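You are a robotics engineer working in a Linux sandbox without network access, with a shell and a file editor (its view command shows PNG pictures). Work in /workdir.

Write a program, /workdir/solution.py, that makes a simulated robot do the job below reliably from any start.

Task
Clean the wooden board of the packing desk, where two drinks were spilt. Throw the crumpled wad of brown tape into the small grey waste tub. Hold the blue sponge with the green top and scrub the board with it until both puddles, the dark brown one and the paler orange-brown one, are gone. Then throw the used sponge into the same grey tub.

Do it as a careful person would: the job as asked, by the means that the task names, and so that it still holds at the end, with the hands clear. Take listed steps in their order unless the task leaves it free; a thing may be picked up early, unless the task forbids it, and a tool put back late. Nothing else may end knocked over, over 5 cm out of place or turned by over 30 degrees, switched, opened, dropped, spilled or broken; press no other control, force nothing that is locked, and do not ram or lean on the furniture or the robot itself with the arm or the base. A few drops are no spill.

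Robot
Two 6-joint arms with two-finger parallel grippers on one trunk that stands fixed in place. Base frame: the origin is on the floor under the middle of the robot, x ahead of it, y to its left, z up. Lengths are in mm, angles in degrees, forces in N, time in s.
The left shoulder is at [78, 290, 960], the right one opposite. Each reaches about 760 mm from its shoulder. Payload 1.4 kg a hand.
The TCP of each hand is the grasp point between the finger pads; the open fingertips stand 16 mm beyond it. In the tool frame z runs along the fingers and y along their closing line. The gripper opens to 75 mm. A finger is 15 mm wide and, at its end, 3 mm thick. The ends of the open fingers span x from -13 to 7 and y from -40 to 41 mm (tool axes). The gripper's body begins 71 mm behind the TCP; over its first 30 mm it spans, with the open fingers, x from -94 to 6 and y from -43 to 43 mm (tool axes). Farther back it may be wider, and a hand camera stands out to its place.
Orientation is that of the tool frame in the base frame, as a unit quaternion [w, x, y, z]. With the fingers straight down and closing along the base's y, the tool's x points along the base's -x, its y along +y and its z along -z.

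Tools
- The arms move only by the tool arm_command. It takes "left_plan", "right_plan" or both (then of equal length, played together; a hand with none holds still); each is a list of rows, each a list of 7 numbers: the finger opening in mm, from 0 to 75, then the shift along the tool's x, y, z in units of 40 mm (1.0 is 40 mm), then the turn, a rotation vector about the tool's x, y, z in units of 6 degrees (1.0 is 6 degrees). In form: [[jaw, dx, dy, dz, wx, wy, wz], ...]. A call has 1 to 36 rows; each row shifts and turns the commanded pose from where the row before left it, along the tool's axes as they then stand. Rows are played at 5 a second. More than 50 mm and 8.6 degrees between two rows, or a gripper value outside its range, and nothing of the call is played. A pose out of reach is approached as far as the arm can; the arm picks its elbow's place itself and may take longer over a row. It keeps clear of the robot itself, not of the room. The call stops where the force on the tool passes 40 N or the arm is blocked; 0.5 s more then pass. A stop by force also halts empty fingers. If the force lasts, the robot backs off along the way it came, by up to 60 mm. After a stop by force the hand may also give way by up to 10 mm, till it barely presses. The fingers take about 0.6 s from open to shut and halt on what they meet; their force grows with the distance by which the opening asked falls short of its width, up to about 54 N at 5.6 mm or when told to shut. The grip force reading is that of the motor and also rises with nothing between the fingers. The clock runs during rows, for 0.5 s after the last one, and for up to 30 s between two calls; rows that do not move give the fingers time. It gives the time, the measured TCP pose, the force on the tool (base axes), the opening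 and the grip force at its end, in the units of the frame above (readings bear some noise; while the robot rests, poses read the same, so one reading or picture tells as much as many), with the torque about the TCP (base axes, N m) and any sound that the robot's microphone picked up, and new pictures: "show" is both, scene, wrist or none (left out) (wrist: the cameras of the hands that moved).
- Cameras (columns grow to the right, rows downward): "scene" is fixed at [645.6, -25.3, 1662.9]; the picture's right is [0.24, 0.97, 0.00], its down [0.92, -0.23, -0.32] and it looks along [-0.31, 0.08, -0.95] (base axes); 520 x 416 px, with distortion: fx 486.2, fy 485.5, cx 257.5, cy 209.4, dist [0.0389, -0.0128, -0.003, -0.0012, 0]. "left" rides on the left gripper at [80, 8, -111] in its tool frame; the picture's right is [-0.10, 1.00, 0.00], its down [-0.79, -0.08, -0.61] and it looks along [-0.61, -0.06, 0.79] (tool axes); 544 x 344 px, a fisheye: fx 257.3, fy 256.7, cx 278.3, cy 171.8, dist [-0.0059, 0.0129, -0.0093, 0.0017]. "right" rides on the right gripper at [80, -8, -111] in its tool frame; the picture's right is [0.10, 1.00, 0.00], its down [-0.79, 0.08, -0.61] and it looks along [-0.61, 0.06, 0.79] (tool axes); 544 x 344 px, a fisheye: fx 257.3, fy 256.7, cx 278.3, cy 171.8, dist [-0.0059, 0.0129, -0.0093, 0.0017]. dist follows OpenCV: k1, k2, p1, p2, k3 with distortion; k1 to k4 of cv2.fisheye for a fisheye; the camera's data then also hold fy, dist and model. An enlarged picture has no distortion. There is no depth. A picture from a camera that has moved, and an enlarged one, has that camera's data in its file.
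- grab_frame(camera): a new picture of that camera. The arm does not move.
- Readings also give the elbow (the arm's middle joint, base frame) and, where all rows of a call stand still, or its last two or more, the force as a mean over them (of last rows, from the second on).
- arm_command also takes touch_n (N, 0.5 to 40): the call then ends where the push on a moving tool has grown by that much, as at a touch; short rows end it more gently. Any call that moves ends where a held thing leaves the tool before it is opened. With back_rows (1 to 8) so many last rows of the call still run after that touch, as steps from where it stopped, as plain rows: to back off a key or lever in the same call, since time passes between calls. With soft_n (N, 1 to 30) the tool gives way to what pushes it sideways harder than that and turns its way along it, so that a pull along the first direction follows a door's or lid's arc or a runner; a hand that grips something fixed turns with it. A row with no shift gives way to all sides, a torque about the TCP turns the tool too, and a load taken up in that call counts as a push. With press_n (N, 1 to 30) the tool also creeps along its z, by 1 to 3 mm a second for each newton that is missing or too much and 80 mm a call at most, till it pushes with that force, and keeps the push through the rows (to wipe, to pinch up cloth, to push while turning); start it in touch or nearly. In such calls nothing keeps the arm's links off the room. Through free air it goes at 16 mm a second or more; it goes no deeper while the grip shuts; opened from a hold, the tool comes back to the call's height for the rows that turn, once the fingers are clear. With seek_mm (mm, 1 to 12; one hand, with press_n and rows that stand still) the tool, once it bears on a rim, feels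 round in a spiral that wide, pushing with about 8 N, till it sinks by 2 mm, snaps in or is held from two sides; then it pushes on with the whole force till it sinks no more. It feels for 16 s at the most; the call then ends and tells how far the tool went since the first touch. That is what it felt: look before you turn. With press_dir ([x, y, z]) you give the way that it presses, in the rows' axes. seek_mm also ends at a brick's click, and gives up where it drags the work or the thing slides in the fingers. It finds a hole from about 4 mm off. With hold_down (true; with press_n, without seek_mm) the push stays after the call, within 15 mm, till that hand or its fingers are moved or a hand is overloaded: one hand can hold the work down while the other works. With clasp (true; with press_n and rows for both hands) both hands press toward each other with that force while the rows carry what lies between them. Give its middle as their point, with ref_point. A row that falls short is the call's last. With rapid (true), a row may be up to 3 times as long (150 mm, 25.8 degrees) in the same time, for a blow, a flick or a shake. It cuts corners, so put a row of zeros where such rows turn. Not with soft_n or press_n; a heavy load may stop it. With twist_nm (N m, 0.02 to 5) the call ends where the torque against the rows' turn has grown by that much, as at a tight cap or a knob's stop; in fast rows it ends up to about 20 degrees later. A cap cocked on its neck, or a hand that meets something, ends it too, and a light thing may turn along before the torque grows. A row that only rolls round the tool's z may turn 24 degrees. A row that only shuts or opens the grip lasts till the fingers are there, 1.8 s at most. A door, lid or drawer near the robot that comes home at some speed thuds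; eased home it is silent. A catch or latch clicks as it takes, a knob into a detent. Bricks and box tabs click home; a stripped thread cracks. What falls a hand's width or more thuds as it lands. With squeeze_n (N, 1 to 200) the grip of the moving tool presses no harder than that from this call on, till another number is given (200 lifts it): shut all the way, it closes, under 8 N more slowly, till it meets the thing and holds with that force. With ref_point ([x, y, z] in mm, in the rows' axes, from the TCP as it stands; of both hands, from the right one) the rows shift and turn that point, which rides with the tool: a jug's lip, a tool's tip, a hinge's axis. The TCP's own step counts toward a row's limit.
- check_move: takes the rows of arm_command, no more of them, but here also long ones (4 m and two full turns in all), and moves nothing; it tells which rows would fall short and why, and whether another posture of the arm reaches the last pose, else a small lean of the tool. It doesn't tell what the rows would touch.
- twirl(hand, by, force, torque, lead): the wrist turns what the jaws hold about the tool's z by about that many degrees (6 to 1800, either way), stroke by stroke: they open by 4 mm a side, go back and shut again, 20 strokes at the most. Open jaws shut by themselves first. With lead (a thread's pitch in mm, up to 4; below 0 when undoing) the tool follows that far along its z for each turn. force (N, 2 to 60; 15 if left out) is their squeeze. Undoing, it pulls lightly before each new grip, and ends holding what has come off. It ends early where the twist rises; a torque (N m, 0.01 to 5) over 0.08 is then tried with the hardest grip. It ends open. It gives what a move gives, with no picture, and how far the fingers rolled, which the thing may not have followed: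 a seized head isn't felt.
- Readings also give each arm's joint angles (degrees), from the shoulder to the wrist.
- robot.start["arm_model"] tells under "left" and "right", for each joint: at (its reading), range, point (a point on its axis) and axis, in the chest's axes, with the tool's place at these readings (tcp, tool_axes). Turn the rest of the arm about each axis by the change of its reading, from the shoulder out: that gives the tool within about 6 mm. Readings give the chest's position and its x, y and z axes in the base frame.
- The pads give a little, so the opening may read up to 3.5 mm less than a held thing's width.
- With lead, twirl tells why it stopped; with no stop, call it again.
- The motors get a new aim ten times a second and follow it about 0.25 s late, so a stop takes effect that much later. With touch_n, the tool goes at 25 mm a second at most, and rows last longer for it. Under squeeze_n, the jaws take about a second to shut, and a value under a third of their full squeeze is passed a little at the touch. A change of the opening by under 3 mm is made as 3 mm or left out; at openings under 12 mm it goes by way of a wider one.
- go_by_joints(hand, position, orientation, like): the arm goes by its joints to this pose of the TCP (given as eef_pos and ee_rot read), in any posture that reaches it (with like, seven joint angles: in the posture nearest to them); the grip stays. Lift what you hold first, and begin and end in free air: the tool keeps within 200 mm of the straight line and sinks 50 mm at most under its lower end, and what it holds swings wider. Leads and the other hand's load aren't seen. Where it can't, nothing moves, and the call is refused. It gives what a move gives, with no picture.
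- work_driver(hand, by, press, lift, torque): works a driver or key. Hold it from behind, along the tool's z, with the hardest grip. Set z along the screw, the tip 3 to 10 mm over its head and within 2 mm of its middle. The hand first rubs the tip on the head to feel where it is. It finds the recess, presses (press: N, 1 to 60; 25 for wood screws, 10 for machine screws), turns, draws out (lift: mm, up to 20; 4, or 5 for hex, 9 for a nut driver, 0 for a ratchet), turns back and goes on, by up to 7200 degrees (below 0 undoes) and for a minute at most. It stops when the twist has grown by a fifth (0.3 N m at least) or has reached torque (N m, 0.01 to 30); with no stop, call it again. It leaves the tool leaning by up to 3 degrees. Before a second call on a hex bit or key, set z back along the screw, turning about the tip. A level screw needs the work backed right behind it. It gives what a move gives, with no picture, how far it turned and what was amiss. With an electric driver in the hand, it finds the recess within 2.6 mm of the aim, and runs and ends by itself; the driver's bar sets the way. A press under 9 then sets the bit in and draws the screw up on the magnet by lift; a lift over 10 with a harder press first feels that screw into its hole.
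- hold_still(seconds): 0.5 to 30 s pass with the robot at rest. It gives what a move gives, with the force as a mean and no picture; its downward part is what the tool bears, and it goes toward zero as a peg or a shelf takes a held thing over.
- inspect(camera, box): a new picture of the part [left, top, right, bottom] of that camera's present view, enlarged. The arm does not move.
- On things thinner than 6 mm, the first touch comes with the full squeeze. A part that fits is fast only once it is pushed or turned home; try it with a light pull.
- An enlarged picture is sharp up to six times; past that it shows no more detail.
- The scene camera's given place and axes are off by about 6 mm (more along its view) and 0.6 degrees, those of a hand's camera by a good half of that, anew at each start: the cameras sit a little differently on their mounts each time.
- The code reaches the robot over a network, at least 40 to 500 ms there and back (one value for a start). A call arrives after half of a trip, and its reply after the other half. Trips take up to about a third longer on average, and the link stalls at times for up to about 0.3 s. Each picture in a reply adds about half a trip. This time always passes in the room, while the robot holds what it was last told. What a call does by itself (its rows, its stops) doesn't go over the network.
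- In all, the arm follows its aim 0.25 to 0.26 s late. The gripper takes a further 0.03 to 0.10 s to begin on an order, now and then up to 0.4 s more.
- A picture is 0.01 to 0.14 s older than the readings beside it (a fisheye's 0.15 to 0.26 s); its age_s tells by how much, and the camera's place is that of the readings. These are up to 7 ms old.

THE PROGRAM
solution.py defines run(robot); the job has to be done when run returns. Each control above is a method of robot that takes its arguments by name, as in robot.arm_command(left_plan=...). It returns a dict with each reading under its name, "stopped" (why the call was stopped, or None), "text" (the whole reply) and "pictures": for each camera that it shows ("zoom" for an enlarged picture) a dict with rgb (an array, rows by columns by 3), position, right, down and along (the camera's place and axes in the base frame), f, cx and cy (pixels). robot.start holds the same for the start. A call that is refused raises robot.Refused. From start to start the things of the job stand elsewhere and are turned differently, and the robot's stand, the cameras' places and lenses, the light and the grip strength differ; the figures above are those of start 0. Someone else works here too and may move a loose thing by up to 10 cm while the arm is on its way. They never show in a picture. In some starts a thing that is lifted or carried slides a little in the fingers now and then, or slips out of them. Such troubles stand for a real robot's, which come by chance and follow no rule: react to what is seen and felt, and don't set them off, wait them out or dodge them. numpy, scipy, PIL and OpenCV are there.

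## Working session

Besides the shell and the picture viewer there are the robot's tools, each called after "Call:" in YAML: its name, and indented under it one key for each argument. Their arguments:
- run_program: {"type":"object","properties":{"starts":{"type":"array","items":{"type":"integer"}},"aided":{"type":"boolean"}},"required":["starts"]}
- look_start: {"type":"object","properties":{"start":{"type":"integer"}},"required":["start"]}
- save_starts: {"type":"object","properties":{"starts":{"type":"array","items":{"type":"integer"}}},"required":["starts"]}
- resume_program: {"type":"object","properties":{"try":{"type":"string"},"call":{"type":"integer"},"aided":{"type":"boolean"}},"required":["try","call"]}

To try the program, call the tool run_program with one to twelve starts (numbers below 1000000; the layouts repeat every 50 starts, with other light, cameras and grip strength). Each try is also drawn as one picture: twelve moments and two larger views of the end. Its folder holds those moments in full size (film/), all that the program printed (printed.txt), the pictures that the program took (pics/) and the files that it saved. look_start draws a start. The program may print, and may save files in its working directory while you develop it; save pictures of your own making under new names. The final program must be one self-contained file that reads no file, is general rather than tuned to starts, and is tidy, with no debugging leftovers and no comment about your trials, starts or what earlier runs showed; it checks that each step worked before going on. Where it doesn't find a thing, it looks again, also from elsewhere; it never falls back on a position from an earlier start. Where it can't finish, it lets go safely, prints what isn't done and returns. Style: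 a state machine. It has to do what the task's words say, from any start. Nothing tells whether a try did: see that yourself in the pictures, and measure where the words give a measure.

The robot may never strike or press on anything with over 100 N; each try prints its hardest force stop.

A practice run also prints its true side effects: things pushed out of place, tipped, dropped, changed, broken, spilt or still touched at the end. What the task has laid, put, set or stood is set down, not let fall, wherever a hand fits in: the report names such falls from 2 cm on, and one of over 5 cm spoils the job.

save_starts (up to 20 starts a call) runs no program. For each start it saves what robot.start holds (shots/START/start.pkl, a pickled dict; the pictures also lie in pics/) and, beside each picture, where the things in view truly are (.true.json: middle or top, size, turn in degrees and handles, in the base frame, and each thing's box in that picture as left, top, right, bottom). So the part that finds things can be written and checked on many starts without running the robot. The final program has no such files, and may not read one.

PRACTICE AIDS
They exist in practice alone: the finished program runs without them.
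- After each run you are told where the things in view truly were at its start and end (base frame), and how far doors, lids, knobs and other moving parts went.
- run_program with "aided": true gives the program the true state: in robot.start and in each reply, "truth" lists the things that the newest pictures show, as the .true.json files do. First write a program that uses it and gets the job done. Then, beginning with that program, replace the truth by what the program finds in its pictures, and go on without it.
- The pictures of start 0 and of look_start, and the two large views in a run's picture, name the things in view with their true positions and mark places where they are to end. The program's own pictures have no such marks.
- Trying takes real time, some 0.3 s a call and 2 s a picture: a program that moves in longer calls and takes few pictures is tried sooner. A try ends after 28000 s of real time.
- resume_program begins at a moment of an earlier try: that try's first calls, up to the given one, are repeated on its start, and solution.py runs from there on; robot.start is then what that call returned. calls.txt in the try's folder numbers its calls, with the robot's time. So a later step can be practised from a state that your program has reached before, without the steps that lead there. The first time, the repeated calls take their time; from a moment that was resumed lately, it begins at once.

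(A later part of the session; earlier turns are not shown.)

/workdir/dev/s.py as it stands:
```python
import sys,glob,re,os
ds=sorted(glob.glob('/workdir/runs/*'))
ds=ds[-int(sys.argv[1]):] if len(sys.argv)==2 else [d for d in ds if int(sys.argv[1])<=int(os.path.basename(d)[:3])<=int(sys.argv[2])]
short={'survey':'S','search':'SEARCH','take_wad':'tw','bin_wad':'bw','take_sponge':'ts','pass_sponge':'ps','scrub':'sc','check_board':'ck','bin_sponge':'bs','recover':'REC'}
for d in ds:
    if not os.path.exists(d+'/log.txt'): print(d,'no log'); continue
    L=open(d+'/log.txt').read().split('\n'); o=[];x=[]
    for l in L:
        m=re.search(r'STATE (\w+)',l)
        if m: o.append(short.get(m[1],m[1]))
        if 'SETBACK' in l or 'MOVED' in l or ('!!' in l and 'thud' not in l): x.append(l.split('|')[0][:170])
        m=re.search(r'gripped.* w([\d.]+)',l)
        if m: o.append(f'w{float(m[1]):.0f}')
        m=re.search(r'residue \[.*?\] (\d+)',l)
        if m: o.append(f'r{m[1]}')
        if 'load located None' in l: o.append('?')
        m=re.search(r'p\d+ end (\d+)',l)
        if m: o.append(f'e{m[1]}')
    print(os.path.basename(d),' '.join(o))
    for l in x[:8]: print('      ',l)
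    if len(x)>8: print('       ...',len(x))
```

Call:
run_program:
  starts: [0,21,22,31,37,25,8,17]
  aided: true

```text
start 0: the program ran to its end; ended at 347 s after 175 calls; force stops 0; side effects: none; picture: runs/026_start0/film.png
truly, at the start (base frame, mm): tape wad middle [454.0, -75.0, 760.0], turned 140.0 degrees; desk waste tub middle [542.0, -17.0, 780.0], turned -50.0 degrees; sponge middle [402.0, 207.0, 766.0]; near dust flap of the y-series carton middle [312.0, 419.0, 867.0], turned to 142.0 degrees (shut 0.0, open 150.0); y-series carton tuck flap middle [436.0, 452.0, 957.0], turned to 18.0 degrees (shut 4.0, open 90.0); y-series carton lid middle [437.0, 451.0, 904.0], turned to 100.0 degrees (shut 0.0, open 175.0); lot k pouch middle [493.0, 385.0, 772.0]; lot k pouch middle [492.0, 384.0, 763.0]; lot k pouch middle [490.0, 382.0, 754.0]; protective film middle [597.0, 278.0, 756.0], its own corners [[516.0, 239.0, 756.0], [568.0, 194.0, 756.0], [672.0, 313.0, 756.0], [619.0, 358.0, 756.0]], 100% lying open; filmed phone screen middle [594.0, 276.0, 754.0], turned -41.0 degrees; tuck-top y-series carton middle [396.0, 495.0, 801.0], turned -47.0 degrees; bare phone screen middle [655.0, 210.0, 754.0], turned -48.0 degrees; silicone work mat middle [668.0, 216.0, 751.0], turned -44.0 degrees
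truly, at the end (base frame, mm): tape wad middle [559.0, 24.0, 762.0], turned 94.0 degrees; desk waste tub middle [541.0, -17.0, 780.0], turned -50.0 degrees; sponge middle [534.0, -21.0, 780.0]; near dust flap of the y-series carton middle [312.0, 419.0, 867.0], turned to 142.0 degrees (shut 0.0, open 150.0); y-series carton tuck flap middle [436.0, 452.0, 957.0], turned to 18.0 degrees (shut 4.0, open 90.0); y-series carton lid middle [437.0, 451.0, 904.0], turned to 100.0 degrees (shut 0.0, open 175.0); tuck-top y-series carton middle [396.0, 495.0, 801.0], turned -47.0 degrees; lot k pouch middle [493.0, 385.0, 772.0]; lot k pouch middle [492.0, 384.0, 763.0]; ink pad middle [247.0, 559.0, 756.0], turned -45.0 degrees; lot k pouch middle [490.0, 382.0, 754.0]; rubber stamp middle [311.0, 622.0, 789.0], turned -45.0 degrees; protective film middle [597.0, 278.0, 756.0], its own corners [[516.0, 239.0, 756.0], [568.0, 194.0, 756.0], [672.0, 313.0, 756.0], [619.0, 358.0, 756.0]], 100% lying open; filmed phone screen middle [594.0, 276.0, 754.0], turned -41.0 degrees
truly, parts that move: near dust flap of the y-series carton turns from 0 (shut) to 150 (open) degrees: 142 at the start, 142 to 142 on the way, 142 at the end; y-series carton tuck flap turns from 4 (shut) to 90 (open) degrees: 18 at the start, 18 to 18 on the way, 18 at the end; y-series carton lid turns from 0 (shut) to 175 (open) degrees: 100 at the start, 100 to 100 on the way, 100 at the end; far dust flap of the y-series carton turns from 0 (shut) to 150 (open) degrees: 142 at the start, 142 to 142 on the way, 142 at the end; tester switch turns from -12 (shut) to 12 (open) degrees: -12 at the start, -12 to -12 on the way, -12 at the end
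Done.

start 21: the program ran to its end; ended at 255 s after 116 calls; force stops 0; side effects: none; picture: runs/026_start21/film.png
truly, at the start (base frame, mm): tape wad middle [428.0, 96.0, 760.0], turned -146.0 degrees; desk waste tub middle [485.0, 38.0, 780.0], turned 135.0 degrees; sponge middle [368.0, 172.0, 766.0]; near dust flap of the y-series carton middle [242.0, 419.0, 867.0], turned to 142.0 degrees (shut 0.0, open 150.0); y-series carton tuck flap middle [365.0, 452.0, 957.0], turned to 18.0 degrees (shut 4.0, open 90.0); y-series carton lid middle [366.0, 451.0, 904.0], turned to 100.0 degrees (shut 0.0, open 175.0); protective film middle [526.0, 278.0, 756.0], its own corners [[445.0, 239.0, 756.0], [498.0, 194.0, 756.0], [601.0, 313.0, 756.0], [549.0, 358.0, 756.0]], 100% lying open; filmed phone screen middle [523.0, 276.0, 754.0], turned -41.0 degrees; lot k pouch middle [422.0, 385.0, 772.0]; lot k pouch middle [421.0, 384.0, 763.0]; lot k pouch middle [419.0, 382.0, 754.0]; bare phone screen middle [585.0, 210.0, 754.0], turned -48.0 degrees; silicone work mat middle [597.0, 216.0, 751.0], turned -44.0 degrees; tuck-top y-series carton middle [325.0, 495.0, 801.0], turned -47.0 degrees; lot h pouch middle [664.0, 144.0, 756.0]
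truly, at the end (base frame, mm): tape wad middle [458.0, 15.0, 762.0], turned -105.0 degrees; desk waste tub middle [485.0, 38.0, 780.0], turned 135.0 degrees; sponge middle [491.0, 32.0, 781.0]; y-series carton tuck flap middle [365.0, 452.0, 957.0], turned to 18.0 degrees (shut 4.0, open 90.0); y-series carton lid middle [366.0, 451.0, 904.0], turned to 100.0 degrees (shut 0.0, open 175.0); near dust flap of the y-series carton middle [242.0, 419.0, 867.0], turned to 142.0 degrees (shut 0.0, open 150.0); far dust flap of the y-series carton middle [407.0, 573.0, 867.0], turned to 142.0 degrees (shut 0.0, open 150.0); tuck-top y-series carton middle [325.0, 495.0, 801.0], turned -47.0 degrees; lot k pouch middle [422.0, 385.0, 772.0]; lot k pouch middle [421.0, 384.0, 763.0]; lot k pouch middle [419.0, 382.0, 754.0]; ink pad middle [177.0, 559.0, 756.0], turned -45.0 degrees; rubber stamp middle [240.0, 622.0, 789.0], turned -45.0 degrees; protective film middle [526.0, 278.0, 756.0], its own corners [[445.0, 239.0, 756.0], [498.0, 194.0, 756.0], [601.0, 313.0, 756.0], [549.0, 358.0, 756.0]], 100% lying open; filmed phone screen middle [523.0, 276.0, 754.0], turned -41.0 degrees; kitchen scale tare button middle [593.0, 530.0, 769.0], slid to -0.0 (shut 0.0, open 2.0)
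truly, parts that move: near dust flap of the y-series carton turns from 0 (shut) to 150 (open) degrees: 142 at the start, 142 to 142 on the way, 142 at the end; y-series carton tuck flap turns from 4 (shut) to 90 (open) degrees: 18 at the start, 18 to 18 on the way, 18 at the end; y-series carton lid turns from 0 (shut) to 175 (open) degrees: 100 at the start, 100 to 100 on the way, 100 at the end; far dust flap of the y-series carton turns from 0 (shut) to 150 (open) degrees: 142 at the start, 142 to 142 on the way, 142 at the end; kitchen scale tare button slides from 0 (shut) to 2 (open) mm: -0 at the start, -0 to -0 on the way, -0 at the end; tester switch turns from -12 (shut) to 12 (open) degrees: -12 at the start, -12 to -12 on the way, -12 at the end; contact bar turns from 0 (shut) to 110 (open) degrees: 110 at the start, 110 to 110 on the way, 110 at the end
Done.

start 22: the program ran to its end; ended at 272 s after 142 calls; force stops 0; side effects: none; picture: runs/026_start22/film.png
truly, at the start (base frame, mm): tape wad middle [490.0, 10.0, 760.0], turned 165.0 degrees; desk waste tub middle [587.0, 35.0, 780.0], turned 45.0 degrees; sponge middle [451.0, 194.0, 766.0]; near dust flap of the y-series carton middle [313.0, 419.0, 867.0], turned to 142.0 degrees (shut 0.0, open 150.0); y-series carton tuck flap middle [436.0, 452.0, 957.0], turned to 18.0 degrees (shut 4.0, open 90.0); y-series carton lid middle [437.0, 451.0, 904.0], turned to 100.0 degrees (shut 0.0, open 175.0); lot k pouch middle [493.0, 385.0, 772.0]; lot k pouch middle [492.0, 384.0, 763.0]; lot k pouch middle [490.0, 382.0, 754.0]; protective film middle [597.0, 278.0, 756.0], its own corners [[516.0, 239.0, 756.0], [568.0, 194.0, 756.0], [672.0, 313.0, 756.0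], [620.0, 358.0, 756.0]], 100% lying open; filmed phone screen middle [594.0, 276.0, 754.0], turned -41.0 degrees; tuck-top y-series carton middle [396.0, 495.0, 801.0], turned -47.0 degrees; bare phone screen middle [655.0, 210.0, 754.0], turned -48.0 degrees; silicone work mat middle [668.0, 216.0, 751.0], turned -44.0 degrees
truly, at the end (base frame, mm): tape wad middle [548.0, 41.0, 761.0], turned 8.0 degrees; desk waste tub middle [587.0, 35.0, 780.0], turned 45.0 degrees; sponge middle [579.0, 40.0, 779.0]; near dust flap of the y-series carton middle [313.0, 419.0, 867.0], turned to 142.0 degrees (shut 0.0, open 150.0); y-series carton tuck flap middle [436.0, 452.0, 957.0], turned to 18.0 degrees (shut 4.0, open 90.0); y-series carton lid middle [437.0, 451.0, 904.0], turned to 100.0 degrees (shut 0.0, open 175.0); tuck-top y-series carton middle [396.0, 495.0, 801.0], turned -47.0 degrees; far dust flap of the y-series carton middle [478.0, 573.0, 867.0], turned to 142.0 degrees (shut 0.0, open 150.0); ink pad middle [247.0, 559.0, 756.0], turned -45.0 degrees; lot k pouch middle [493.0, 385.0, 772.0]; lot k pouch middle [492.0, 384.0, 763.0]; lot k pouch middle [490.0, 382.0, 754.0]; rubber stamp middle [311.0, 622.0, 789.0], turned -45.0 degrees; protective film middle [597.0, 278.0, 756.0], its own corners [[516.0, 239.0, 756.0], [568.0, 194.0, 756.0], [672.0, 313.0, 756.0], [620.0, 358.0, 756.0]], 100% lying open; filmed phone screen middle [594.0, 276.0, 754.0], turned -41.0 degrees; batch card middle [396.0, 707.0, 750.0], turned -45.0 degrees
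truly, parts that move: near dust flap of the y-series carton turns from 0 (shut) to 150 (open) degrees: 142 at the start, 142 to 142 on the way, 142 at the end; y-series carton tuck flap turns from 4 (shut) to 90 (open) degrees: 18 at the start, 18 to 18 on the way, 18 at the end; y-series carton lid turns from 0 (shut) to 175 (open) degrees: 100 at the start, 100 to 100 on the way, 100 at the end; far dust flap of the y-series carton turns from 0 (shut) to 150 (open) degrees: 142 at the start, 142 to 142 on the way, 142 at the end; tester switch turns from -12 (shut) to 12 (open) degrees: -12 at the start, -12 to -12 on the way, -12 at the end
take_sponge: something is under the right hand
Done.

start 31: the program ran to its end; ended at 408 s after 195 calls; force stops 0; side effects: none; picture: runs/026_start31/film.png
truly, at the start (base frame, mm): tape wad middle [628.0, -66.0, 760.0], turned -99.0 degrees; desk waste tub middle [658.0, 35.0, 780.0], turned 45.0 degrees; sponge middle [579.0, 138.0, 766.0]; near dust flap of the y-series carton middle [383.0, 419.0, 867.0], turned to 142.0 degrees (shut 0.0, open 150.0); y-series carton tuck flap middle [507.0, 452.0, 957.0], turned to 18.0 degrees (shut 4.0, open 90.0); y-series carton lid middle [508.0, 451.0, 904.0], turned to 100.0 degrees (shut 0.0, open 175.0); lot k pouch middle [564.0, 385.0, 772.0]; lot k pouch middle [563.0, 384.0, 763.0]; lot k pouch middle [561.0, 382.0, 754.0]
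truly, at the end (base frame, mm): tape wad middle [619.0, 61.0, 765.0], turned -120.0 degrees; desk waste tub middle [657.0, 35.0, 780.0], turned 45.0 degrees; sponge middle [653.0, 39.0, 779.0]; lot k pouch middle [564.0, 385.0, 772.0]; lot k pouch middle [563.0, 384.0, 763.0]; lot k pouch middle [561.0, 382.0, 754.0]
truly, parts that move: near dust flap of the y-series carton turns from 0 (shut) to 150 (open) degrees: 142 at the start, 142 to 142 on the way, 142 at the end; y-series carton tuck flap turns from 4 (shut) to 90 (open) degrees: 18 at the start, 18 to 18 on the way, 18 at the end; y-series carton lid turns from 0 (shut) to 175 (open) degrees: 100 at the start, 100 to 100 on the way, 100 at the end; far dust flap of the y-series carton turns from 0 (shut) to 150 (open) degrees: 142 at the start, 142 to 142 on the way, 142 at the end; contact bar turns from 0 (shut) to 110 (open) degrees: 110 at the start, 110 to 110 on the way, 110 at the end; tester switch turns from -12 (shut) to 12 (open) degrees: -12 at the start, -12 to -12 on the way, -12 at the end; test key slides from 0 (shut) to 2 (open) mm: -0 at the start, -0 to -0 on the way, -0 at the end
Done.

start 37: the program crashed; ended at 554 s after 337 calls; force stops 0; side effects: none; picture: runs/026_start37/film.png
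truly, at the start (base frame, mm): tape wad middle [535.0, -111.0, 760.0], turned -68.0 degrees; desk waste tub middle [598.0, -15.0, 780.0], turned 126.0 degrees; sponge middle [429.0, 172.0, 766.0]; near dust flap of the y-series carton middle [348.0, 383.0, 867.0], turned to 142.0 degrees (shut 0.0, open 150.0); y-series carton tuck flap middle [471.0, 417.0, 957.0], turned to 18.0 degrees (shut 4.0, open 90.0); y-series carton lid middle [472.0, 416.0, 904.0], turned to 100.0 degrees (shut 0.0, open 175.0); lot k pouch middle [528.0, 350.0, 772.0]; lot k pouch middle [527.0, 349.0, 763.0]; lot k pouch middle [526.0, 347.0, 754.0]; tuck-top y-series carton middle [431.0, 460.0, 801.0], turned -47.0 degrees; protective film middle [632.0, 243.0, 756.0], its own corners [[551.0, 204.0, 756.0], [604.0, 159.0, 756.0], [707.0, 277.0, 756.0], [655.0, 323.0, 756.0]], 100% lying open; filmed phone screen middle [629.0, 241.0, 754.0], turned -41.0 degrees
truly, at the end (base frame, mm): tape wad middle [589.0, -23.0, 764.0], turned -145.0 degrees; desk waste tub middle [598.0, -15.0, 780.0], turned 126.0 degrees; sponge middle [441.0, 181.0, 766.0]; near dust flap of the y-series carton middle [348.0, 383.0, 867.0], turned to 142.0 degrees (shut 0.0, open 150.0); y-series carton tuck flap middle [471.0, 417.0, 957.0], turned to 18.0 degrees (shut 4.0, open 90.0); y-series carton lid middle [472.0, 416.0, 904.0], turned to 100.0 degrees (shut 0.0, open 175.0); tuck-top y-series carton middle [431.0, 460.0, 801.0], turned -47.0 degrees; ink pad middle [283.0, 523.0, 756.0], turned -45.0 degrees; lot k pouch middle [528.0, 350.0, 772.0]; lot k pouch middle [527.0, 349.0, 763.0]; lot k pouch middle [526.0, 347.0, 754.0]
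truly, parts that move: near dust flap of the y-series carton turns from 0 (shut) to 150 (open) degrees: 142 at the start, 142 to 142 on the way, 142 at the end; y-series carton tuck flap turns from 4 (shut) to 90 (open) degrees: 18 at the start, 18 to 18 on the way, 18 at the end; y-series carton lid turns from 0 (shut) to 175 (open) degrees: 100 at the start, 100 to 100 on the way, 100 at the end; far dust flap of the y-series carton turns from 0 (shut) to 150 (open) degrees: 142 at the start, 142 to 142 on the way, 142 at the end; contact bar turns from 0 (shut) to 110 (open) degrees: 110 at the start, 110 to 110 on the way, 110 at the end; tester switch turns from -12 (shut) to 12 (open) degrees: -12 at the start, -12 to -12 on the way, -12 at the end; test key slides from 0 (shut) to 2 (open) mm: -0 at the start, -0 to -0 on the way, -0 at the end
bin_wad: the right arm stopped: stopped in row 5 (right hand): the held thing left the tool; the commanded pose is now the measured one
not in sight: the wad
not in sight: the wad
not in sight: the wad
check_board: a puddle's place is out of sight
check_board: a puddle's place is out of sight
check_board: a puddle's place is out of sight
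check_board: a puddle's place is out of sight
check_board: a puddle's place is out of sight
check_board: a puddle's place is out of sight
Traceback (most recent call last):
  File "solution.py", line 1511, in run
    Job(Spy(robot)).run()
    ~~~~~~~~~~~~~~~~~~~^^
  File "solution.py", line 1048, in run
    self.finish()
    ~~~~~~~~~~~^^
  File "solution.py", line 1464, in finish
    for puddle, b in zip(self.puddles, self.unscrubbed or []): self.note("end", len(self.scene_close(puddle.mean(axis=0), 110).residue(puddle, b)))  # dbg
                                                                                ~~~^^^^^^^^^^^^^^^^^^^^^^^^^^^^^^^^^^^^^^^^^^^^^^^^^^^^^^^^^^^^^^^
TypeError: object of type 'NoneType' has no len()

start 25: the program ran to its end; ended at 315 s after 155 calls; force stops 0; side effects: none; picture: runs/026_start25/film.png
truly, at the start (base frame, mm): tape wad middle [507.0, -85.0, 760.0], turned 8.0 degrees; desk waste tub middle [552.0, 0.0, 780.0], turned 45.0 degrees; sponge middle [364.0, 147.0, 766.0]; near dust flap of the y-series carton middle [277.0, 383.0, 867.0], turned to 142.0 degrees (shut 0.0, open 150.0); y-series carton tuck flap middle [400.0, 417.0, 957.0], turned to 18.0 degrees (shut 4.0, open 90.0); y-series carton lid middle [402.0, 416.0, 904.0], turned to 100.0 degrees (shut 0.0, open 175.0); lot k pouch middle [457.0, 350.0, 772.0]; lot k pouch middle [456.0, 349.0, 763.0]; lot k pouch middle [455.0, 347.0, 754.0]; protective film middle [561.0, 243.0, 756.0], its own corners [[481.0, 204.0, 756.0], [533.0, 158.0, 756.0], [636.0, 277.0, 756.0], [584.0, 323.0, 756.0]], 100% lying open; filmed phone screen middle [559.0, 241.0, 754.0], turned -41.0 degrees; bare phone screen middle [620.0, 175.0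, 754.0], turned -48.0 degrees; tuck-top y-series carton middle [360.0, 460.0, 801.0], turned -47.0 degrees; silicone work mat middle [633.0, 181.0, 751.0], turned -44.0 degrees
truly, at the end (base frame, mm): tape wad middle [562.0, 31.0, 765.0], turned -13.0 degrees; desk waste tub middle [552.0, 0.0, 780.0], turned 45.0 degrees; sponge middle [541.0, -5.0, 778.0]; y-series carton tuck flap middle [400.0, 417.0, 957.0], turned to 18.0 degrees (shut 4.0, open 90.0); y-series carton lid middle [402.0, 416.0, 904.0], turned to 100.0 degrees (shut 0.0, open 175.0); near dust flap of the y-series carton middle [277.0, 383.0, 867.0], turned to 142.0 degrees (shut 0.0, open 150.0); far dust flap of the y-series carton middle [442.0, 538.0, 867.0], turned to 142.0 degrees (shut 0.0, open 150.0); tuck-top y-series carton middle [360.0, 460.0, 801.0], turned -47.0 degrees; lot k pouch middle [457.0, 350.0, 772.0]; lot k pouch middle [456.0, 349.0, 763.0]; ink pad middle [212.0, 523.0, 756.0], turned -45.0 degrees; rubber stamp middle [276.0, 587.0, 789.0], turned -45.0 degrees; lot k pouch middle [455.0, 347.0, 754.0]; batch card middle [360.0, 672.0, 750.0], turned -45.0 degrees; protective film middle [561.0, 243.0, 756.0], its own corners [[481.0, 204.0, 756.0], [533.0, 158.0, 756.0], [636.0, 277.0, 756.0], [584.0, 323.0, 756.0]], 100% lying open; filmed phone screen middle [559.0, 241.0, 754.0], turned -41.0 degrees
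truly, parts that move: near dust flap of the y-series carton turns from 0 (shut) to 150 (open) degrees: 142 at the start, 142 to 142 on the way, 142 at the end; y-series carton tuck flap turns from 4 (shut) to 90 (open) degrees: 18 at the start, 18 to 18 on the way, 18 at the end; y-series carton lid turns from 0 (shut) to 175 (open) degrees: 100 at the start, 100 to 100 on the way, 100 at the end; far dust flap of the y-series carton turns from 0 (shut) to 150 (open) degrees: 142 at the start, 142 to 142 on the way, 142 at the end; contact bar turns from 0 (shut) to 110 (open) degrees: 110 at the start, 110 to 110 on the way, 110 at the end; tester switch turns from -12 (shut) to 12 (open) degrees: -12 at the start, -12 to -12 on the way, -12 at the end
Done.

start 8: the program ran to its end; ended at 500 s after 234 calls; force stops 0; side effects: none; picture: runs/026_start8/film.png
truly, at the start (base frame, mm): tape wad middle [504.0, 59.0, 760.0], turned -141.0 degrees; desk waste tub middle [622.0, 71.0, 780.0], turned 45.0 degrees; sponge middle [456.0, 262.0, 766.0]; near dust flap of the y-series carton middle [348.0, 454.0, 867.0], turned to 142.0 degrees (shut 0.0, open 150.0); y-series carton tuck flap middle [471.0, 487.0, 957.0], turned to 18.0 degrees (shut 4.0, open 90.0); y-series carton lid middle [473.0, 486.0, 904.0], turned to 100.0 degrees (shut 0.0, open 175.0); lot k pouch middle [528.0, 420.0, 772.0]; lot k pouch middle [527.0, 420.0, 763.0]; lot k pouch middle [526.0, 417.0, 754.0]
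truly, at the end (base frame, mm): desk waste tub middle [622.0, 71.0, 780.0], turned 45.0 degrees; sponge middle [620.0, 79.0, 788.0]; near dust flap of the y-series carton middle [348.0, 454.0, 867.0], turned to 142.0 degrees (shut 0.0, open 150.0); y-series carton tuck flap middle [471.0, 487.0, 957.0], turned to 18.0 degrees (shut 4.0, open 90.0); y-series carton lid middle [473.0, 486.0, 904.0], turned to 100.0 degrees (shut 0.0, open 175.0); tuck-top y-series carton middle [431.0, 530.0, 801.0], turned -47.0 degrees; ink pad middle [283.0, 594.0, 756.0], turned -45.0 degrees; lot k pouch middle [528.0, 420.0, 772.0]; lot k pouch middle [527.0, 420.0, 763.0]; lot k pouch middle [526.0, 417.0, 754.0]; protective film middle [632.0, 313.0, 756.0], its own corners [[552.0, 274.0, 756.0], [604.0, 229.0, 756.0], [707.0, 348.0, 756.0], [655.0, 393.0, 756.0]], 100% lying open; filmed phone screen middle [629.0, 311.0, 754.0], turned -41.0 degrees
truly, parts that move: near dust flap of the y-series carton turns from 0 (shut) to 150 (open) degrees: 142 at the start, 142 to 142 on the way, 142 at the end; y-series carton tuck flap turns from 4 (shut) to 90 (open) degrees: 18 at the start, 18 to 18 on the way, 18 at the end; y-series carton lid turns from 0 (shut) to 175 (open) degrees: 100 at the start, 100 to 100 on the way, 100 at the end; far dust flap of the y-series carton turns from 0 (shut) to 150 (open) degrees: 142 at the start, 142 to 142 on the way, 142 at the end; contact bar turns from 0 (shut) to 110 (open) degrees: 110 at the start, 110 to 110 on the way, 110 at the end; tester switch turns from -12 (shut) to 12 (open) degrees: -12 at the start, -12 to -12 on the way, -12 at the end
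take_sponge: something is under the right hand
Done.

start 17: the program ran to its end; ended at 240 s after 116 calls; force stops 0; side effects: none; picture: runs/026_start17/film.png
truly, at the start (base frame, mm): tape wad middle [457.0, 33.0, 760.0], turned -37.0 degrees; desk waste tub middle [584.0, 61.0, 780.0], turned -125.0 degrees; sponge middle [357.0, 244.0, 766.0]; near dust flap of the y-series carton middle [277.0, 454.0, 867.0], turned to 142.0 degrees (shut 0.0, open 150.0); y-series carton tuck flap middle [400.0, 488.0, 957.0], turned to 18.0 degrees (shut 4.0, open 90.0); y-series carton lid middle [402.0, 486.0, 904.0], turned to 100.0 degrees (shut 0.0, open 175.0); lot k pouch middle [457.0, 420.0, 772.0]; lot k pouch middle [456.0, 420.0, 763.0]; lot k pouch middle [455.0, 418.0, 754.0]; protective film middle [561.0, 314.0, 756.0], its own corners [[481.0, 275.0, 756.0], [533.0, 229.0, 756.0], [636.0, 348.0, 756.0], [584.0, 394.0, 756.0]], 100% lying open; filmed phone screen middle [558.0, 311.0, 754.0], turned -41.0 degrees; tuck-top y-series carton middle [360.0, 530.0, 801.0], turned -47.0 degrees; bare phone screen middle [620.0, 246.0, 754.0], turned -48.0 degrees; silicone work mat middle [633.0, 251.0, 751.0], turned -44.0 degrees
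truly, at the end (base frame, mm): desk waste tub middle [584.0, 61.0, 780.0], turned -125.0 degrees; sponge middle [582.0, 69.0, 780.0]; y-series carton tuck flap middle [400.0, 488.0, 957.0], turned to 18.0 degrees (shut 4.0, open 90.0); near dust flap of the y-series carton middle [277.0, 454.0, 867.0], turned to 142.0 degrees (shut 0.0, open 150.0); y-series carton lid middle [402.0, 486.0, 904.0], turned to 100.0 degrees (shut 0.0, open 175.0); tuck-top y-series carton middle [360.0, 530.0, 801.0], turned -47.0 degrees; lot k pouch middle [457.0, 420.0, 772.0]; far dust flap of the y-series carton middle [442.0, 608.0, 867.0], turned to 142.0 degrees (shut 0.0, open 150.0); lot k pouch middle [456.0, 420.0, 763.0]; lot k pouch middle [455.0, 418.0, 754.0]; ink pad middle [212.0, 594.0, 756.0], turned -45.0 degrees; rubber stamp middle [276.0, 658.0, 789.0], turned -45.0 degrees; protective film middle [561.0, 314.0, 756.0], its own corners [[481.0, 275.0, 756.0], [533.0, 229.0, 756.0], [636.0, 348.0, 756.0], [584.0, 394.0, 756.0]], 100% lying open; filmed phone screen middle [558.0, 311.0, 754.0], turned -41.0 degrees; bare phone screen middle [620.0, 246.0, 754.0], turned -48.0 degrees
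truly, parts that move: near dust flap of the y-series carton turns from 0 (shut) to 150 (open) degrees: 142 at the start, 142 to 142 on the way, 142 at the end; y-series carton tuck flap turns from 4 (shut) to 90 (open) degrees: 18 at the start, 18 to 18 on the way, 18 at the end; y-series carton lid turns from 0 (shut) to 175 (open) degrees: 100 at the start, 100 to 100 on the way, 100 at the end; far dust flap of the y-series carton turns from 0 (shut) to 150 (open) degrees: 142 at the start, 142 to 142 on the way, 142 at the end; contact bar turns from 0 (shut) to 110 (open) degrees: 110 at the start, 110 to 110 on the way, 110 at the end
Done.
```

```bash
cd /workdir; python3 dev/s.py 8
```

```text
026_start0 S tw w15 bw S ts ps w34 S ts w32 sc sc ck r0 r128 sc ck r0 r0 bs S e0 e0
026_start17 S tw w25 bw S ts w29 sc sc ck r0 r0 bs S e0 e0
026_start21 S tw w24 bw S ts w30 sc sc ck r0 r0 bs S e0 e0
026_start22 S tw w25 bw S ts REC S ts w29 sc sc ck r0 r0 bs S e0 e0
       #52 t84 p12 SETBACK something is under the right hand 
026_start25 S SEARCH tw w26 bw S ts w34 sc sc ck r20 r0 sc ck r0 r0 bs S e0 e0
026_start31 S tw w25 bw S ts ps w34 S ts w30 sc ? sc ck r0 r815 sc ? ck r0 r56 sc ck r0 r0 bs S e0 e0
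         !! 172 right hand out of reach, approached as far as the arm can: row 3 (row 3: the arm is stretched; short by 8.0 mm and 0.0 degrees)
026_start37 S tw w18 bw REC S tw w27 bw S SEARCH S SEARCH ts ps w34 S SEARCH ts w34 sc sc ck r0 REC ck r0 REC ck r0 REC ck r0 REC ck r0 REC ck r0 REC
         !! 26 stopped in row 5 (right hand): the held thing left the tool; the commanded pose is now the measured one
       #26 t43 p5 SETBACK the right arm stopped: stopped in row 5 (right hand): the held thing left the tool; the commanded pose is now the measured one 
       #240 t426 p83 SETBACK a puddle's place is out of sight 
       #257 t446 p90 SETBACK a puddle's place is out of sight 
       #273 t464 p97 SETBACK a puddle's place is out of sight 
       #289 t483 p104 SETBACK a puddle's place is out of sight 
       #306 t503 p111 SETBACK a puddle's place is out of sight 
       #322 t522 p118 SETBACK a puddle's place is out of sight 
026_start8 S tw w25 bw S ts ps w33 S ts REC S ts w33 sc sc ck r159 r42 sc sc sc ck r0 r0 bs bs S e0 e0
       #82 t145 p17 SETBACK something is under the right hand 
         !! 181 right hand out of reach, approached as far as the arm can: row 5 (row 5: the arm can't take that pose from this posture; short by 10.0 mm and 0.0 degrees)
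       #184 t383 p44 TUB MOVED 
       #214 t464 p51 TUB MOVED 
```

```bash
cd /workdir; head -18 runs/026_start0/log.txt | cut -c1-230; echo; grep -v -e ' td ' -e rubbed runs/026_start37/log.txt | head -90 | cut -c1-230
```

```text
#0 t0 p0 STATE survey 
#3 t6 p1 survey Box([531.2  -7.9] yaw 40 foot 750.0) Box([392.  214.7] yaw -17 foot 750.0) Box([443.5 -67.2] yaw -42 foot 750.0) <[380.9  64.9] [ 602.1 -123.5]> |r [ 265.1 -440.1  997.3] [-30.4  11.2  -0.5] w75.0 F[-3.2  3.1 -2.1]
#3 t6 p1 STATE take_wad 
#3 t6 p1 wad plan Pose([441.2 -65.3 772.8] [-38.8  45.   10. ]) 44.15 |r [ 265.1 -440.1  997.3] [-30.4  11.2  -0.5] w75.0 F[-3.2  3.1 -2.1]
#5 t13 p2 wad seen Box([449.6 -84.5] yaw -36 foot 750.0) |r [396.7 -31.1 865.8] [-38.7  44.6  10.1] w44.0 F[-3.  -3.9  0.1]
   td [408.5 -12.6 768.9] 5.17 5.57 [0.7 1.6 1.9]
   td [407.5 -12.6 762.4] 7.07 5.57 [-1.4 -1.9  3.1]
   td [408.3 -13.3 762.3] 13.47 5.57 [-3.1 -0.4  6.4]
#11 t21 p2 felt -3.72 |r [408.3 -13.3 762.3] [-38.6  45.4  10.3] w0.0 F[-3.1 -0.4  6.4]
#15 t27 p3 wad seen Box([446.9 -85.2] yaw -35 foot 746.3) |r [448.5 -81.2 839.4] [-38.9  45.4  10.3] w43.9 F[ 0.2 -0.4  1.9] T:wad[454. -75. 760.]
#17 t29 p4 wad seen Box([444.5 -79.4] yaw -35 foot 746.3) |r [445.5 -83.7 804.6] [-38.9  45.4  10.4] w43.9 F[-0.5 -0.5  1.8] T:wad[454. -75. 760.]
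#21 t33 p4 down Pose([442.2 -77.5 769.1] [-38.8  45.   10. ]) |r [444.4 -75.1 769.6] [-38.6  45.1  10. ] w43.9 F[0.3 0.3 1.3] T:wad[454. -75. 760.]
#23 t35 p4 pressed |r [445.4 -73.8 764.4] [-38.6  45.5  10.3] w34.9 F[-3.1 -1.7  5.9] T:wad[454. -75. 760.]
#25 t38 p5 gripped |r [448.4 -73.4 765.1] [-38.7  46.6  11.2] w14.8 F[1.1 2.9 2.4] T:wad[462. -74. 761.]
#25 t38 p5 STATE bin_wad 
#25 t38 p5 drop Pose([530.6 -19.  837.3] [30.7 46.6  0. ]) |r [448.4 -73.4 765.1] [-38.7  46.6  11.2] w14.8 F[1.1 2.9 2.4] T:wad[462. -74. 761.]
#29 t46 p6 release Pose([530.6 -19.  837.3] [30.7 46.6  0. ]) |r [533.3 -17.3 842.4] [30.3 47.2  0.2] w12.2 F[-0.3  0.9  2. ] T:wad[542.   0. 840.] T:tub[542. -17. 780.]
#32 t56 p6 let go |r [531.5 -19.3 880.5] [30.6 45.9  0. ] w0.0 F[ 0.8  0.9 -1.6] T:wad[554.   7. 761.] T:tub[543. -18. 780.]

#0 t0 p0 STATE survey 
#3 t6 p1 survey Box([596.9 -25.3] yaw 37 foot 750.0) Box([425.5 163.8] yaw -72 foot 750.0) Box([ 532.9 -121.3] yaw -66 foot 750.0) <[425.7   8.6] [ 651.5 -180.1]> |r [ 266.8 -440.3  998.3] [-30.2  11.3  -0.6] w75.0 F[1.3 1.4 0.3]
#3 t6 p1 STATE take_wad 
#3 t6 p1 wad plan Pose([ 534.4 -132.2  769.3] [97.7 45.   0. ]) 58.71 |r [ 266.8 -440.3  998.3] [-30.2  11.3  -0.6] w75.0 F[1.3 1.4 0.3]
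#5 t16 p2 wad seen Box([ 535.6 -105.9] yaw -71 foot 750.0) |r [ 543.7 -193.1  871.2] [97.5 44.5  0.1] w59.0 F[ 4.  -0.5  2. ]
#11 t23 p2 felt -3.06 |r [496.6 -99.6 763.2] [97.6 45.1 -0.5] w0.0 F[-0.4 -1.   5.3] T:wad[ 535. -111.  760.]
#15 t29 p3 wad seen Box([ 541.3 -111.6] yaw -70 foot 746.9) |r [ 537.1 -116.5  827.7] [97.7 45.  -0.4] w58.8 F[0.1 0.6 1.6] T:wad[ 535. -111.  760.]
#17 t31 p4 wad seen Box([ 541.6 -111.9] yaw -71 foot 746.9) |r [ 538.9 -121.4  798.4] [97.7 44.9  0.7] w58.8 F[-7.2  0.1  0.4] T:wad[ 535. -111.  760.]
#21 t35 p4 down Pose([ 543.1 -122.9  766.2] [97.7 45.   0. ]) |r [ 547.4 -122.5  765.7] [97.8 44.9 -0.5] w58.8 F[0.4 1.1 1.9] T:wad[ 535. -111.  760.]
#23 t37 p4 pressed |r [ 547.1 -122.5  763.8] [97.8 45.1 -0.1] w37.8 F[-8.6 -1.7  4.4] T:wad[ 536. -111.  760.]
#25 t41 p5 gripped |r [ 546.4 -121.   764. ] [97.4 46.1 -0.1] w18.5 F[-4.9 -1.1  4.9] T:wad[ 540. -102.  760.]
#25 t41 p5 STATE bin_wad 
#25 t41 p5 drop Pose([597.1 -20.4 836. ] [27.5 46.1  0. ]) |r [ 546.4 -121.   764. ] [97.4 46.1 -0.1] w18.5 F[-4.9 -1.1  4.9] T:wad[ 540. -102.  760.]
  !! 26 stopped in row 5 (right hand): the held thing left the tool; the commanded pose is now the measured one
#26 t43 p5 SETBACK the right arm stopped: stopped in row 5 (right hand): the held thing left the tool; the commanded pose is now the measured one |r [ 542.8 -124.4  797.8] [97.4 45.2  1.2] w0.0 F[-0.9  0.2  0.6] T:wad[532. -99. 76
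#26 t43 p5 STATE recover 
#30 t54 p5 let go |r [ 541.7 -124.4  843.2] [97.4 45.2  1.4] w0.0 F[ 0.1 -0.3  0.2] T:wad[532. -99. 760.]
#30 t54 p5 STATE survey 
#34 t61 p7 in tub False False |r [ 271.9 -437.6  998.9] [-29.5  12.3   0.2] w0.0 F[-2.6  2.8 -2.2]
#34 t61 p7 survey Box([596.9 -25.2] yaw 37 foot 750.0) Box([425.7 163.9] yaw -72 foot 750.0) Box([ 530.4 -109.8] yaw -81 foot 750.0) <[425.7   8.6] [ 651.5 -180.1]> |r [ 271.9 -437.6  998.9] [-29.5  12.3   0.2] w0.0 F[-2.6  2.8 -2
#34 t61 p7 STATE take_wad 
#34 t61 p7 wad plan Pose([ 529.1 -112.5  770.1] [64. 35.  0.]) 65.91 |r [ 271.9 -437.6  998.9] [-29.5  12.3   0.2] w0.0 F[-2.6  2.8 -2.2]
#36 t69 p8 wad seen Box([ 527.3 -107.4] yaw -84 foot 746.9) |r [ 519.2 -143.5  868.6] [63.6 35.  -0.3] w65.8 F[-5.4 -1.   0.1] T:wad[532. -99. 760.]
#42 t78 p8 felt -7.62 |r [471.6 -89.5 759.5] [64.  35.6 -0.4] w0.0 F[-1.7 -1.4  5.9]
#46 t83 p9 wad seen Box([ 533.  -103.5] yaw -85 foot 742.4) |r [ 526.7 -110.2  828.8] [64.1 35.3 -0.6] w66.0 F[0.4 0.2 1.3] T:wad[532. -99. 760.]
#48 t86 p10 wad seen Box([ 533.6 -103.5] yaw -88 foot 742.4) |r [ 531.2 -107.4  794.3] [64.1 34.9 -0.2] w66.0 F[-3.4 -0.7  0.7] T:wad[532. -99. 760.]
#51 t89 p10 down Pose([ 532.3 -106.2  762.5] [64. 35.  0.]) |r [ 535.7 -104.2  762.7] [64.2 35.5 -0.6] w66.0 F[-0.1 -0.3  1.5] T:wad[532. -99. 760.]
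#53 t91 p10 pressed |r [ 535.5 -104.8  760. ] [64.2 35.5 -0.6] w45.0 F[-3.5 -2.7  6.4] T:wad[ 533. -100.  760.]
#55 t94 p11 gripped |r [ 538.3 -102.7  759.7] [64.1 36.6 -0.8] w27.4 F[-2.9 -0.7  5.6] T:wad[ 534. -107.  760.]
#55 t94 p11 STATE bin_wad 
#55 t94 p11 drop Pose([601.6 -18.3 834. ] [27.5 44.6  0. ]) |r [ 538.3 -102.7  759.7] [64.1 36.6 -0.8] w27.4 F[-2.9 -0.7  5.6] T:wad[ 534. -107.  760.]
#59 t100 p12 release Pose([601.6 -18.3 834. ] [27.5 44.6  0. ]) |r [606.  -17.1 840.1] [27.7 45.3 -0. ] w27.4 F[-0.4 -0.5  2.2] T:wad[597. -16. 843.] T:tub[598. -15. 780.]
#62 t110 p12 let go |r [601.1 -18.7 877.1] [27.6 43.7  0.2] w0.1 F[ 2.9  1.6 -1. ] T:wad[589. -23. 764.] T:tub[598. -15. 780.]
#62 t110 p12 STATE survey 
#65 t114 p14 in tub False False |r [ 268.  -439.7  996.9] [-30.2  12.4  -0.2] w0.1 F[-4.2  4.2 -4. ]
#65 t114 p14 survey Box([596.9 -25.3] yaw 37 foot 750.0) Box([425.7 164. ] yaw -72 foot 750.0) None <[425.7   8.6] [ 651.5 -180.1]> |r [ 268.  -439.7  996.9] [-30.2  12.4  -0.2] w0.1 F[-4.2  4.2 -4. ]
#65 t114 p14 STATE search 
#87 t148 p28 in tub False False |l [ 296.2  386.6 1026.7] [20.2 18.2  0.3] w75.0 F[-2.2  0.2 -2.3]
#87 t148 p28 search Box([596.9 -25.3] yaw 37 foot 750.0) Box([425.7 164. ] yaw -72 foot 750.0) None <[425.7   8.6] [ 651.5 -180.1]> |l [ 296.2  386.6 1026.7] [20.2 18.2  0.3] w75.0 F[-2.2  0.2 -2.3]
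#87 t148 p28 STATE survey 
#89 t148 p30 in tub False False |l [ 296.2  386.6 1026.7] [20.2 18.2  0.3] w75.0 F[-2.2  0.2 -2.3]
#89 t148 p30 survey Box([597.  -25.3] yaw 37 foot 750.0) Box([424.6 163.9] yaw -71 foot 750.0) None <[425.7   8.6] [ 651.5 -180.1]> |l [ 296.2  386.6 1026.7] [20.2 18.2  0.3] w75.0 F[-2.2  0.2 -2.3]
#89 t148 p30 STATE search 
#111 t182 p44 in tub False False |l [ 297.7  387.  1026.6] [20.2 18.1  0.5] w75.0 F[-1.6 -1.9 -1.2]
#111 t182 p44 search Box([597.  -25.3] yaw 37 foot 750.0) Box([424.6 163.9] yaw -71 foot 750.0) None <[425.7   8.6] [ 651.5 -180.1]> |l [ 297.7  387.  1026.6] [20.2 18.1  0.5] w75.0 F[-1.6 -1.9 -1.2]
#111 t182 p44 STATE take_sponge 
#111 t182 p44 STATE pass_sponge 
#111 t182 p44 stage Pose([422.7 169.5 779.5] [-70.9  25.    0. ]) Pose([424.3 155.3 779.5] [51.3 25.   0. ]) |l [ 297.7  387.  1026.6] [20.2 18.1  0.5] w75.0 F[-1.6 -1.9 -1.2]
#113 t188 p45 sponge seen <Box([425.4 176. ] yaw -67 foot 783.2) m0.28 l1.3> |l [412.2 192.2 864.6] [-70.5  24.4  -0. ] w75.0 F[-3.8 -0.4  0.3] T:sponge[429. 172. 766.]
#115 t190 p46 sponge seen <Box([424.4 175.4] yaw -67 foot 782.2) m0.18 l1.4> |l [428.5 181.4 826.2] [-67.2  25.2  -0.6] w75.0 F[0.1 0.4 1.9] T:sponge[429. 172. 766.]
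#120 t195 p46 felt -7.72 Pose([423.  180.8 788.5] [-67.4  25.   -1.3]) |l [424.5 180.9 768.8] [-67.2  25.2  -0.6] w75.0 F[-0.8  1.7  8.1] T:sponge[429. 172. 766.]
#124 t200 p46 down |l [423.3 180.5 781.3] [-67.2  25.2  -0.6] w75.0 F[-0.6  1.   1.1] T:sponge[429. 172. 766.]
#126 t206 p47 gripped |l [423.8 180.2 780.5] [-67.2  25.2  -0.6] w33.5 F[-0.3  0.8  2.7] T:sponge[430. 172. 767.]
#133 t216 p47 put |l [429.9 165.7 780.2] [51.5 25.4 -1.4] w29.6 F[-2.   0.6  5.2] T:sponge[437. 177. 767.]
#137 t227 p47 let go |l [423.8 168.1 828.3] [51.5 25.1 -0.1] w0.5 F[ 0.2 -0.4 -1.5] T:sponge[436. 179. 766.]
#137 t227 p47 STATE survey 
#141 t234 p49 in tub False False |l [ 298.3  387.3 1026.2] [20.2 18.1  0.4] w0.5 F[-4.1 -2.9 -4.5]
#141 t234 p49 survey Box([596.9 -25.3] yaw 37 foot 750.0) Box([432.8 171.9] yaw 50 foot 750.0) None <[425.7   8.6] [ 651.5 -180.1]> |l [ 298.3  387.3 1026.2] [20.2 18.1  0.4] w0.5 F[-4.1 -2.9 -4.5]
#141 t234 p49 STATE search 
#163 t267 p63 in tub False False |l [ 296.4  386.2 1024.7] [20.1 18.1  0.4] w0.5 F[-4.  -2.  -3.1]
#163 t267 p63 search Box([596.9 -25.3] yaw 37 foot 750.0) Box([432.8 171.9] yaw 50 foot 750.0) None <[425.7   8.6] [ 651.5 -180.1]> |l [ 296.4  386.2 1024.7] [20.1 18.1  0.4] w0.5 F[-4.  -2.  -3.1]
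#163 t267 p63 STATE take_sponge 
#167 t273 p66 sponge seen <Box([436.8 163.2] yaw 55 foot 765.8) m0.32 l6.4> |r [396.8 129.6 865. ] [49.2 44.6  0.4] w74.9 F[-2.2 -3.4  0.2]
#169 t277 p67 sponge seen <Box([444.9 165.8] yaw 55 foot 766.7) m0.33 l5.3> |r [433.8 169.2 810.9] [54.2 45.4 -1.5] w74.9 F[-1.2  0.7  1.5] T:sponge[436. 179. 766.]
#174 t282 p67 felt -2.15 Pose([442.4 164.1 772.1] [55.2 45.  -1.7]) |r [444.2 167.5 757.9] [55.1 46.1 -1.6] w74.9 F[-3.2 -3.3  4.9] T:sponge[436. 179. 766.]
#179 t288 p67 down |r [441.7 162.8 765.8] [55.  44.9 -1.5] w74.9 F[-2.5 -2.3  1.6] T:sponge[436. 179. 766.]
#181 t293 p68 gripped |r [445.1 166.9 770.1] [55.  46.3 -1.5] w33.5 F[-4.9 -4.8  2.1] T:sponge[440. 181. 768.]
#181 t293 p68 STATE scrub 
#185 t297 p70 load located [-14.7   1.4] [13.  -2.8 -9.5] |r [419.3  -8.5 793. ] [40.7 40.1 -1.3] w31.1 F[ 4.5  5.4 -4. ] T:sponge[418.   4. 789.]
#189 t299 p72 load located [-2.1  1. ] [-1.7 -1.5 -9.5] |r [407.3 -11.9 793. ] [40.5 40.  -1.2] w31.1 F[ 3.6  1.8 -2.8] T:sponge[408.  -1. 789.]
#194 t305 p72 down [425.7   8.6] Pose([423.3   3.8 770.1] [40.2 46.3 -1.5]) 12 [78.4 82.3] |r [415.6  -3.  765.8] [40.4 43.1 -1.3] w31.3 F[-2.3 -2.3  6.1] T:sponge[416.   8. 767.]
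#204 t349 p73 STATE scrub 
#209 t356 p75 load located [2. 3.] [-3.8 -0.5 -9.5] |r [ 636.1 -200.8  807. ] [61.4 41.  -1.8] w31.1 F[-0.6  0.7  1.2] T:sponge[ 634. -195.  801.]
#212 t360 p75 down [ 651.5 -180.1] Pose([ 644.7 -185.7  770.1] [61.5 46.3 -1.5]) 12 [61.7 78. ] |r [ 641.9 -199.7  769.8] [61.6 42.7 -2.5] w31.2 F[-2.2 -0.5  4.9] T:sponge[ 640. -194.  767.]
#222 t404 p76 STATE check_board 
#231 t416 p79 residue [425.7   8.6] 0  |r [443.2 163.1 868.9] [50.4 46.4  0.4] w30.9 F[3.1 3.  0.7] T:sponge[439. 179. 864.]
#240 t426 p83 SETBACK a puddle's place is out of sight |r [ 647.3 -177.8  863.3] [11.7 45.9 -0.1] w30.9 F[-6.1 -0.5 -0.1] T:sponge[ 652. -172.  863.]
#240 t426 p83 STATE recover 
#241 t428 p83 STATE check_board 
#248 t436 p86 residue [425.7   8.6] 0  |r [441.5 165.5 867.6] [50.5 46.5  0.2] w30.9 F[-1.7 -2.6  1.8] T:sponge[439. 180. 863.]
#257 t446 p90 SETBACK a puddle's place is out of sight |r [ 648.1 -179.7  865.1] [11.6 46.3  0. ] w30.9 F[-7.5 -1.3 -1.9] T:sponge[ 652. -173.  864.]
#257 t446 p90 STATE recover 
#258 t448 p90 STATE check_board 
#264 t455 p93 residue [425.7   8.6] 0  |r [442.5 165.2 867.8] [50.4 46.8  0.4] w31.1 F[-5.8 -7.1  0. ] T:sponge[440. 180. 863.]
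#273 t464 p97 SETBACK a puddle's place is out of sight |r [ 651.3 -178.6  867. ] [11.7 46.5  0.1] w31.1 F[ 0.   0.1 -0.2] T:sponge[ 656. -172.  867.]
#273 t464 p97 STATE recover 
#274 t467 p97 STATE check_board 
#280 t474 p100 residue [425.7   8.6] 0  |r [443.1 163.4 865.5] [50.4 46.4  0.4] w31.1 F[-7.3 -8.4 -0.3] T:sponge[441. 178. 861.]
#289 t483 p104 SETBACK a puddle's place is out of sight |r [ 646.2 -178.1  862. ] [11.6 45.8 -0. ] w31.1 F[-1.1 -0.2 -1.4] T:sponge[ 651. -171.  861.]
#289 t483 p104 STATE recover 
```

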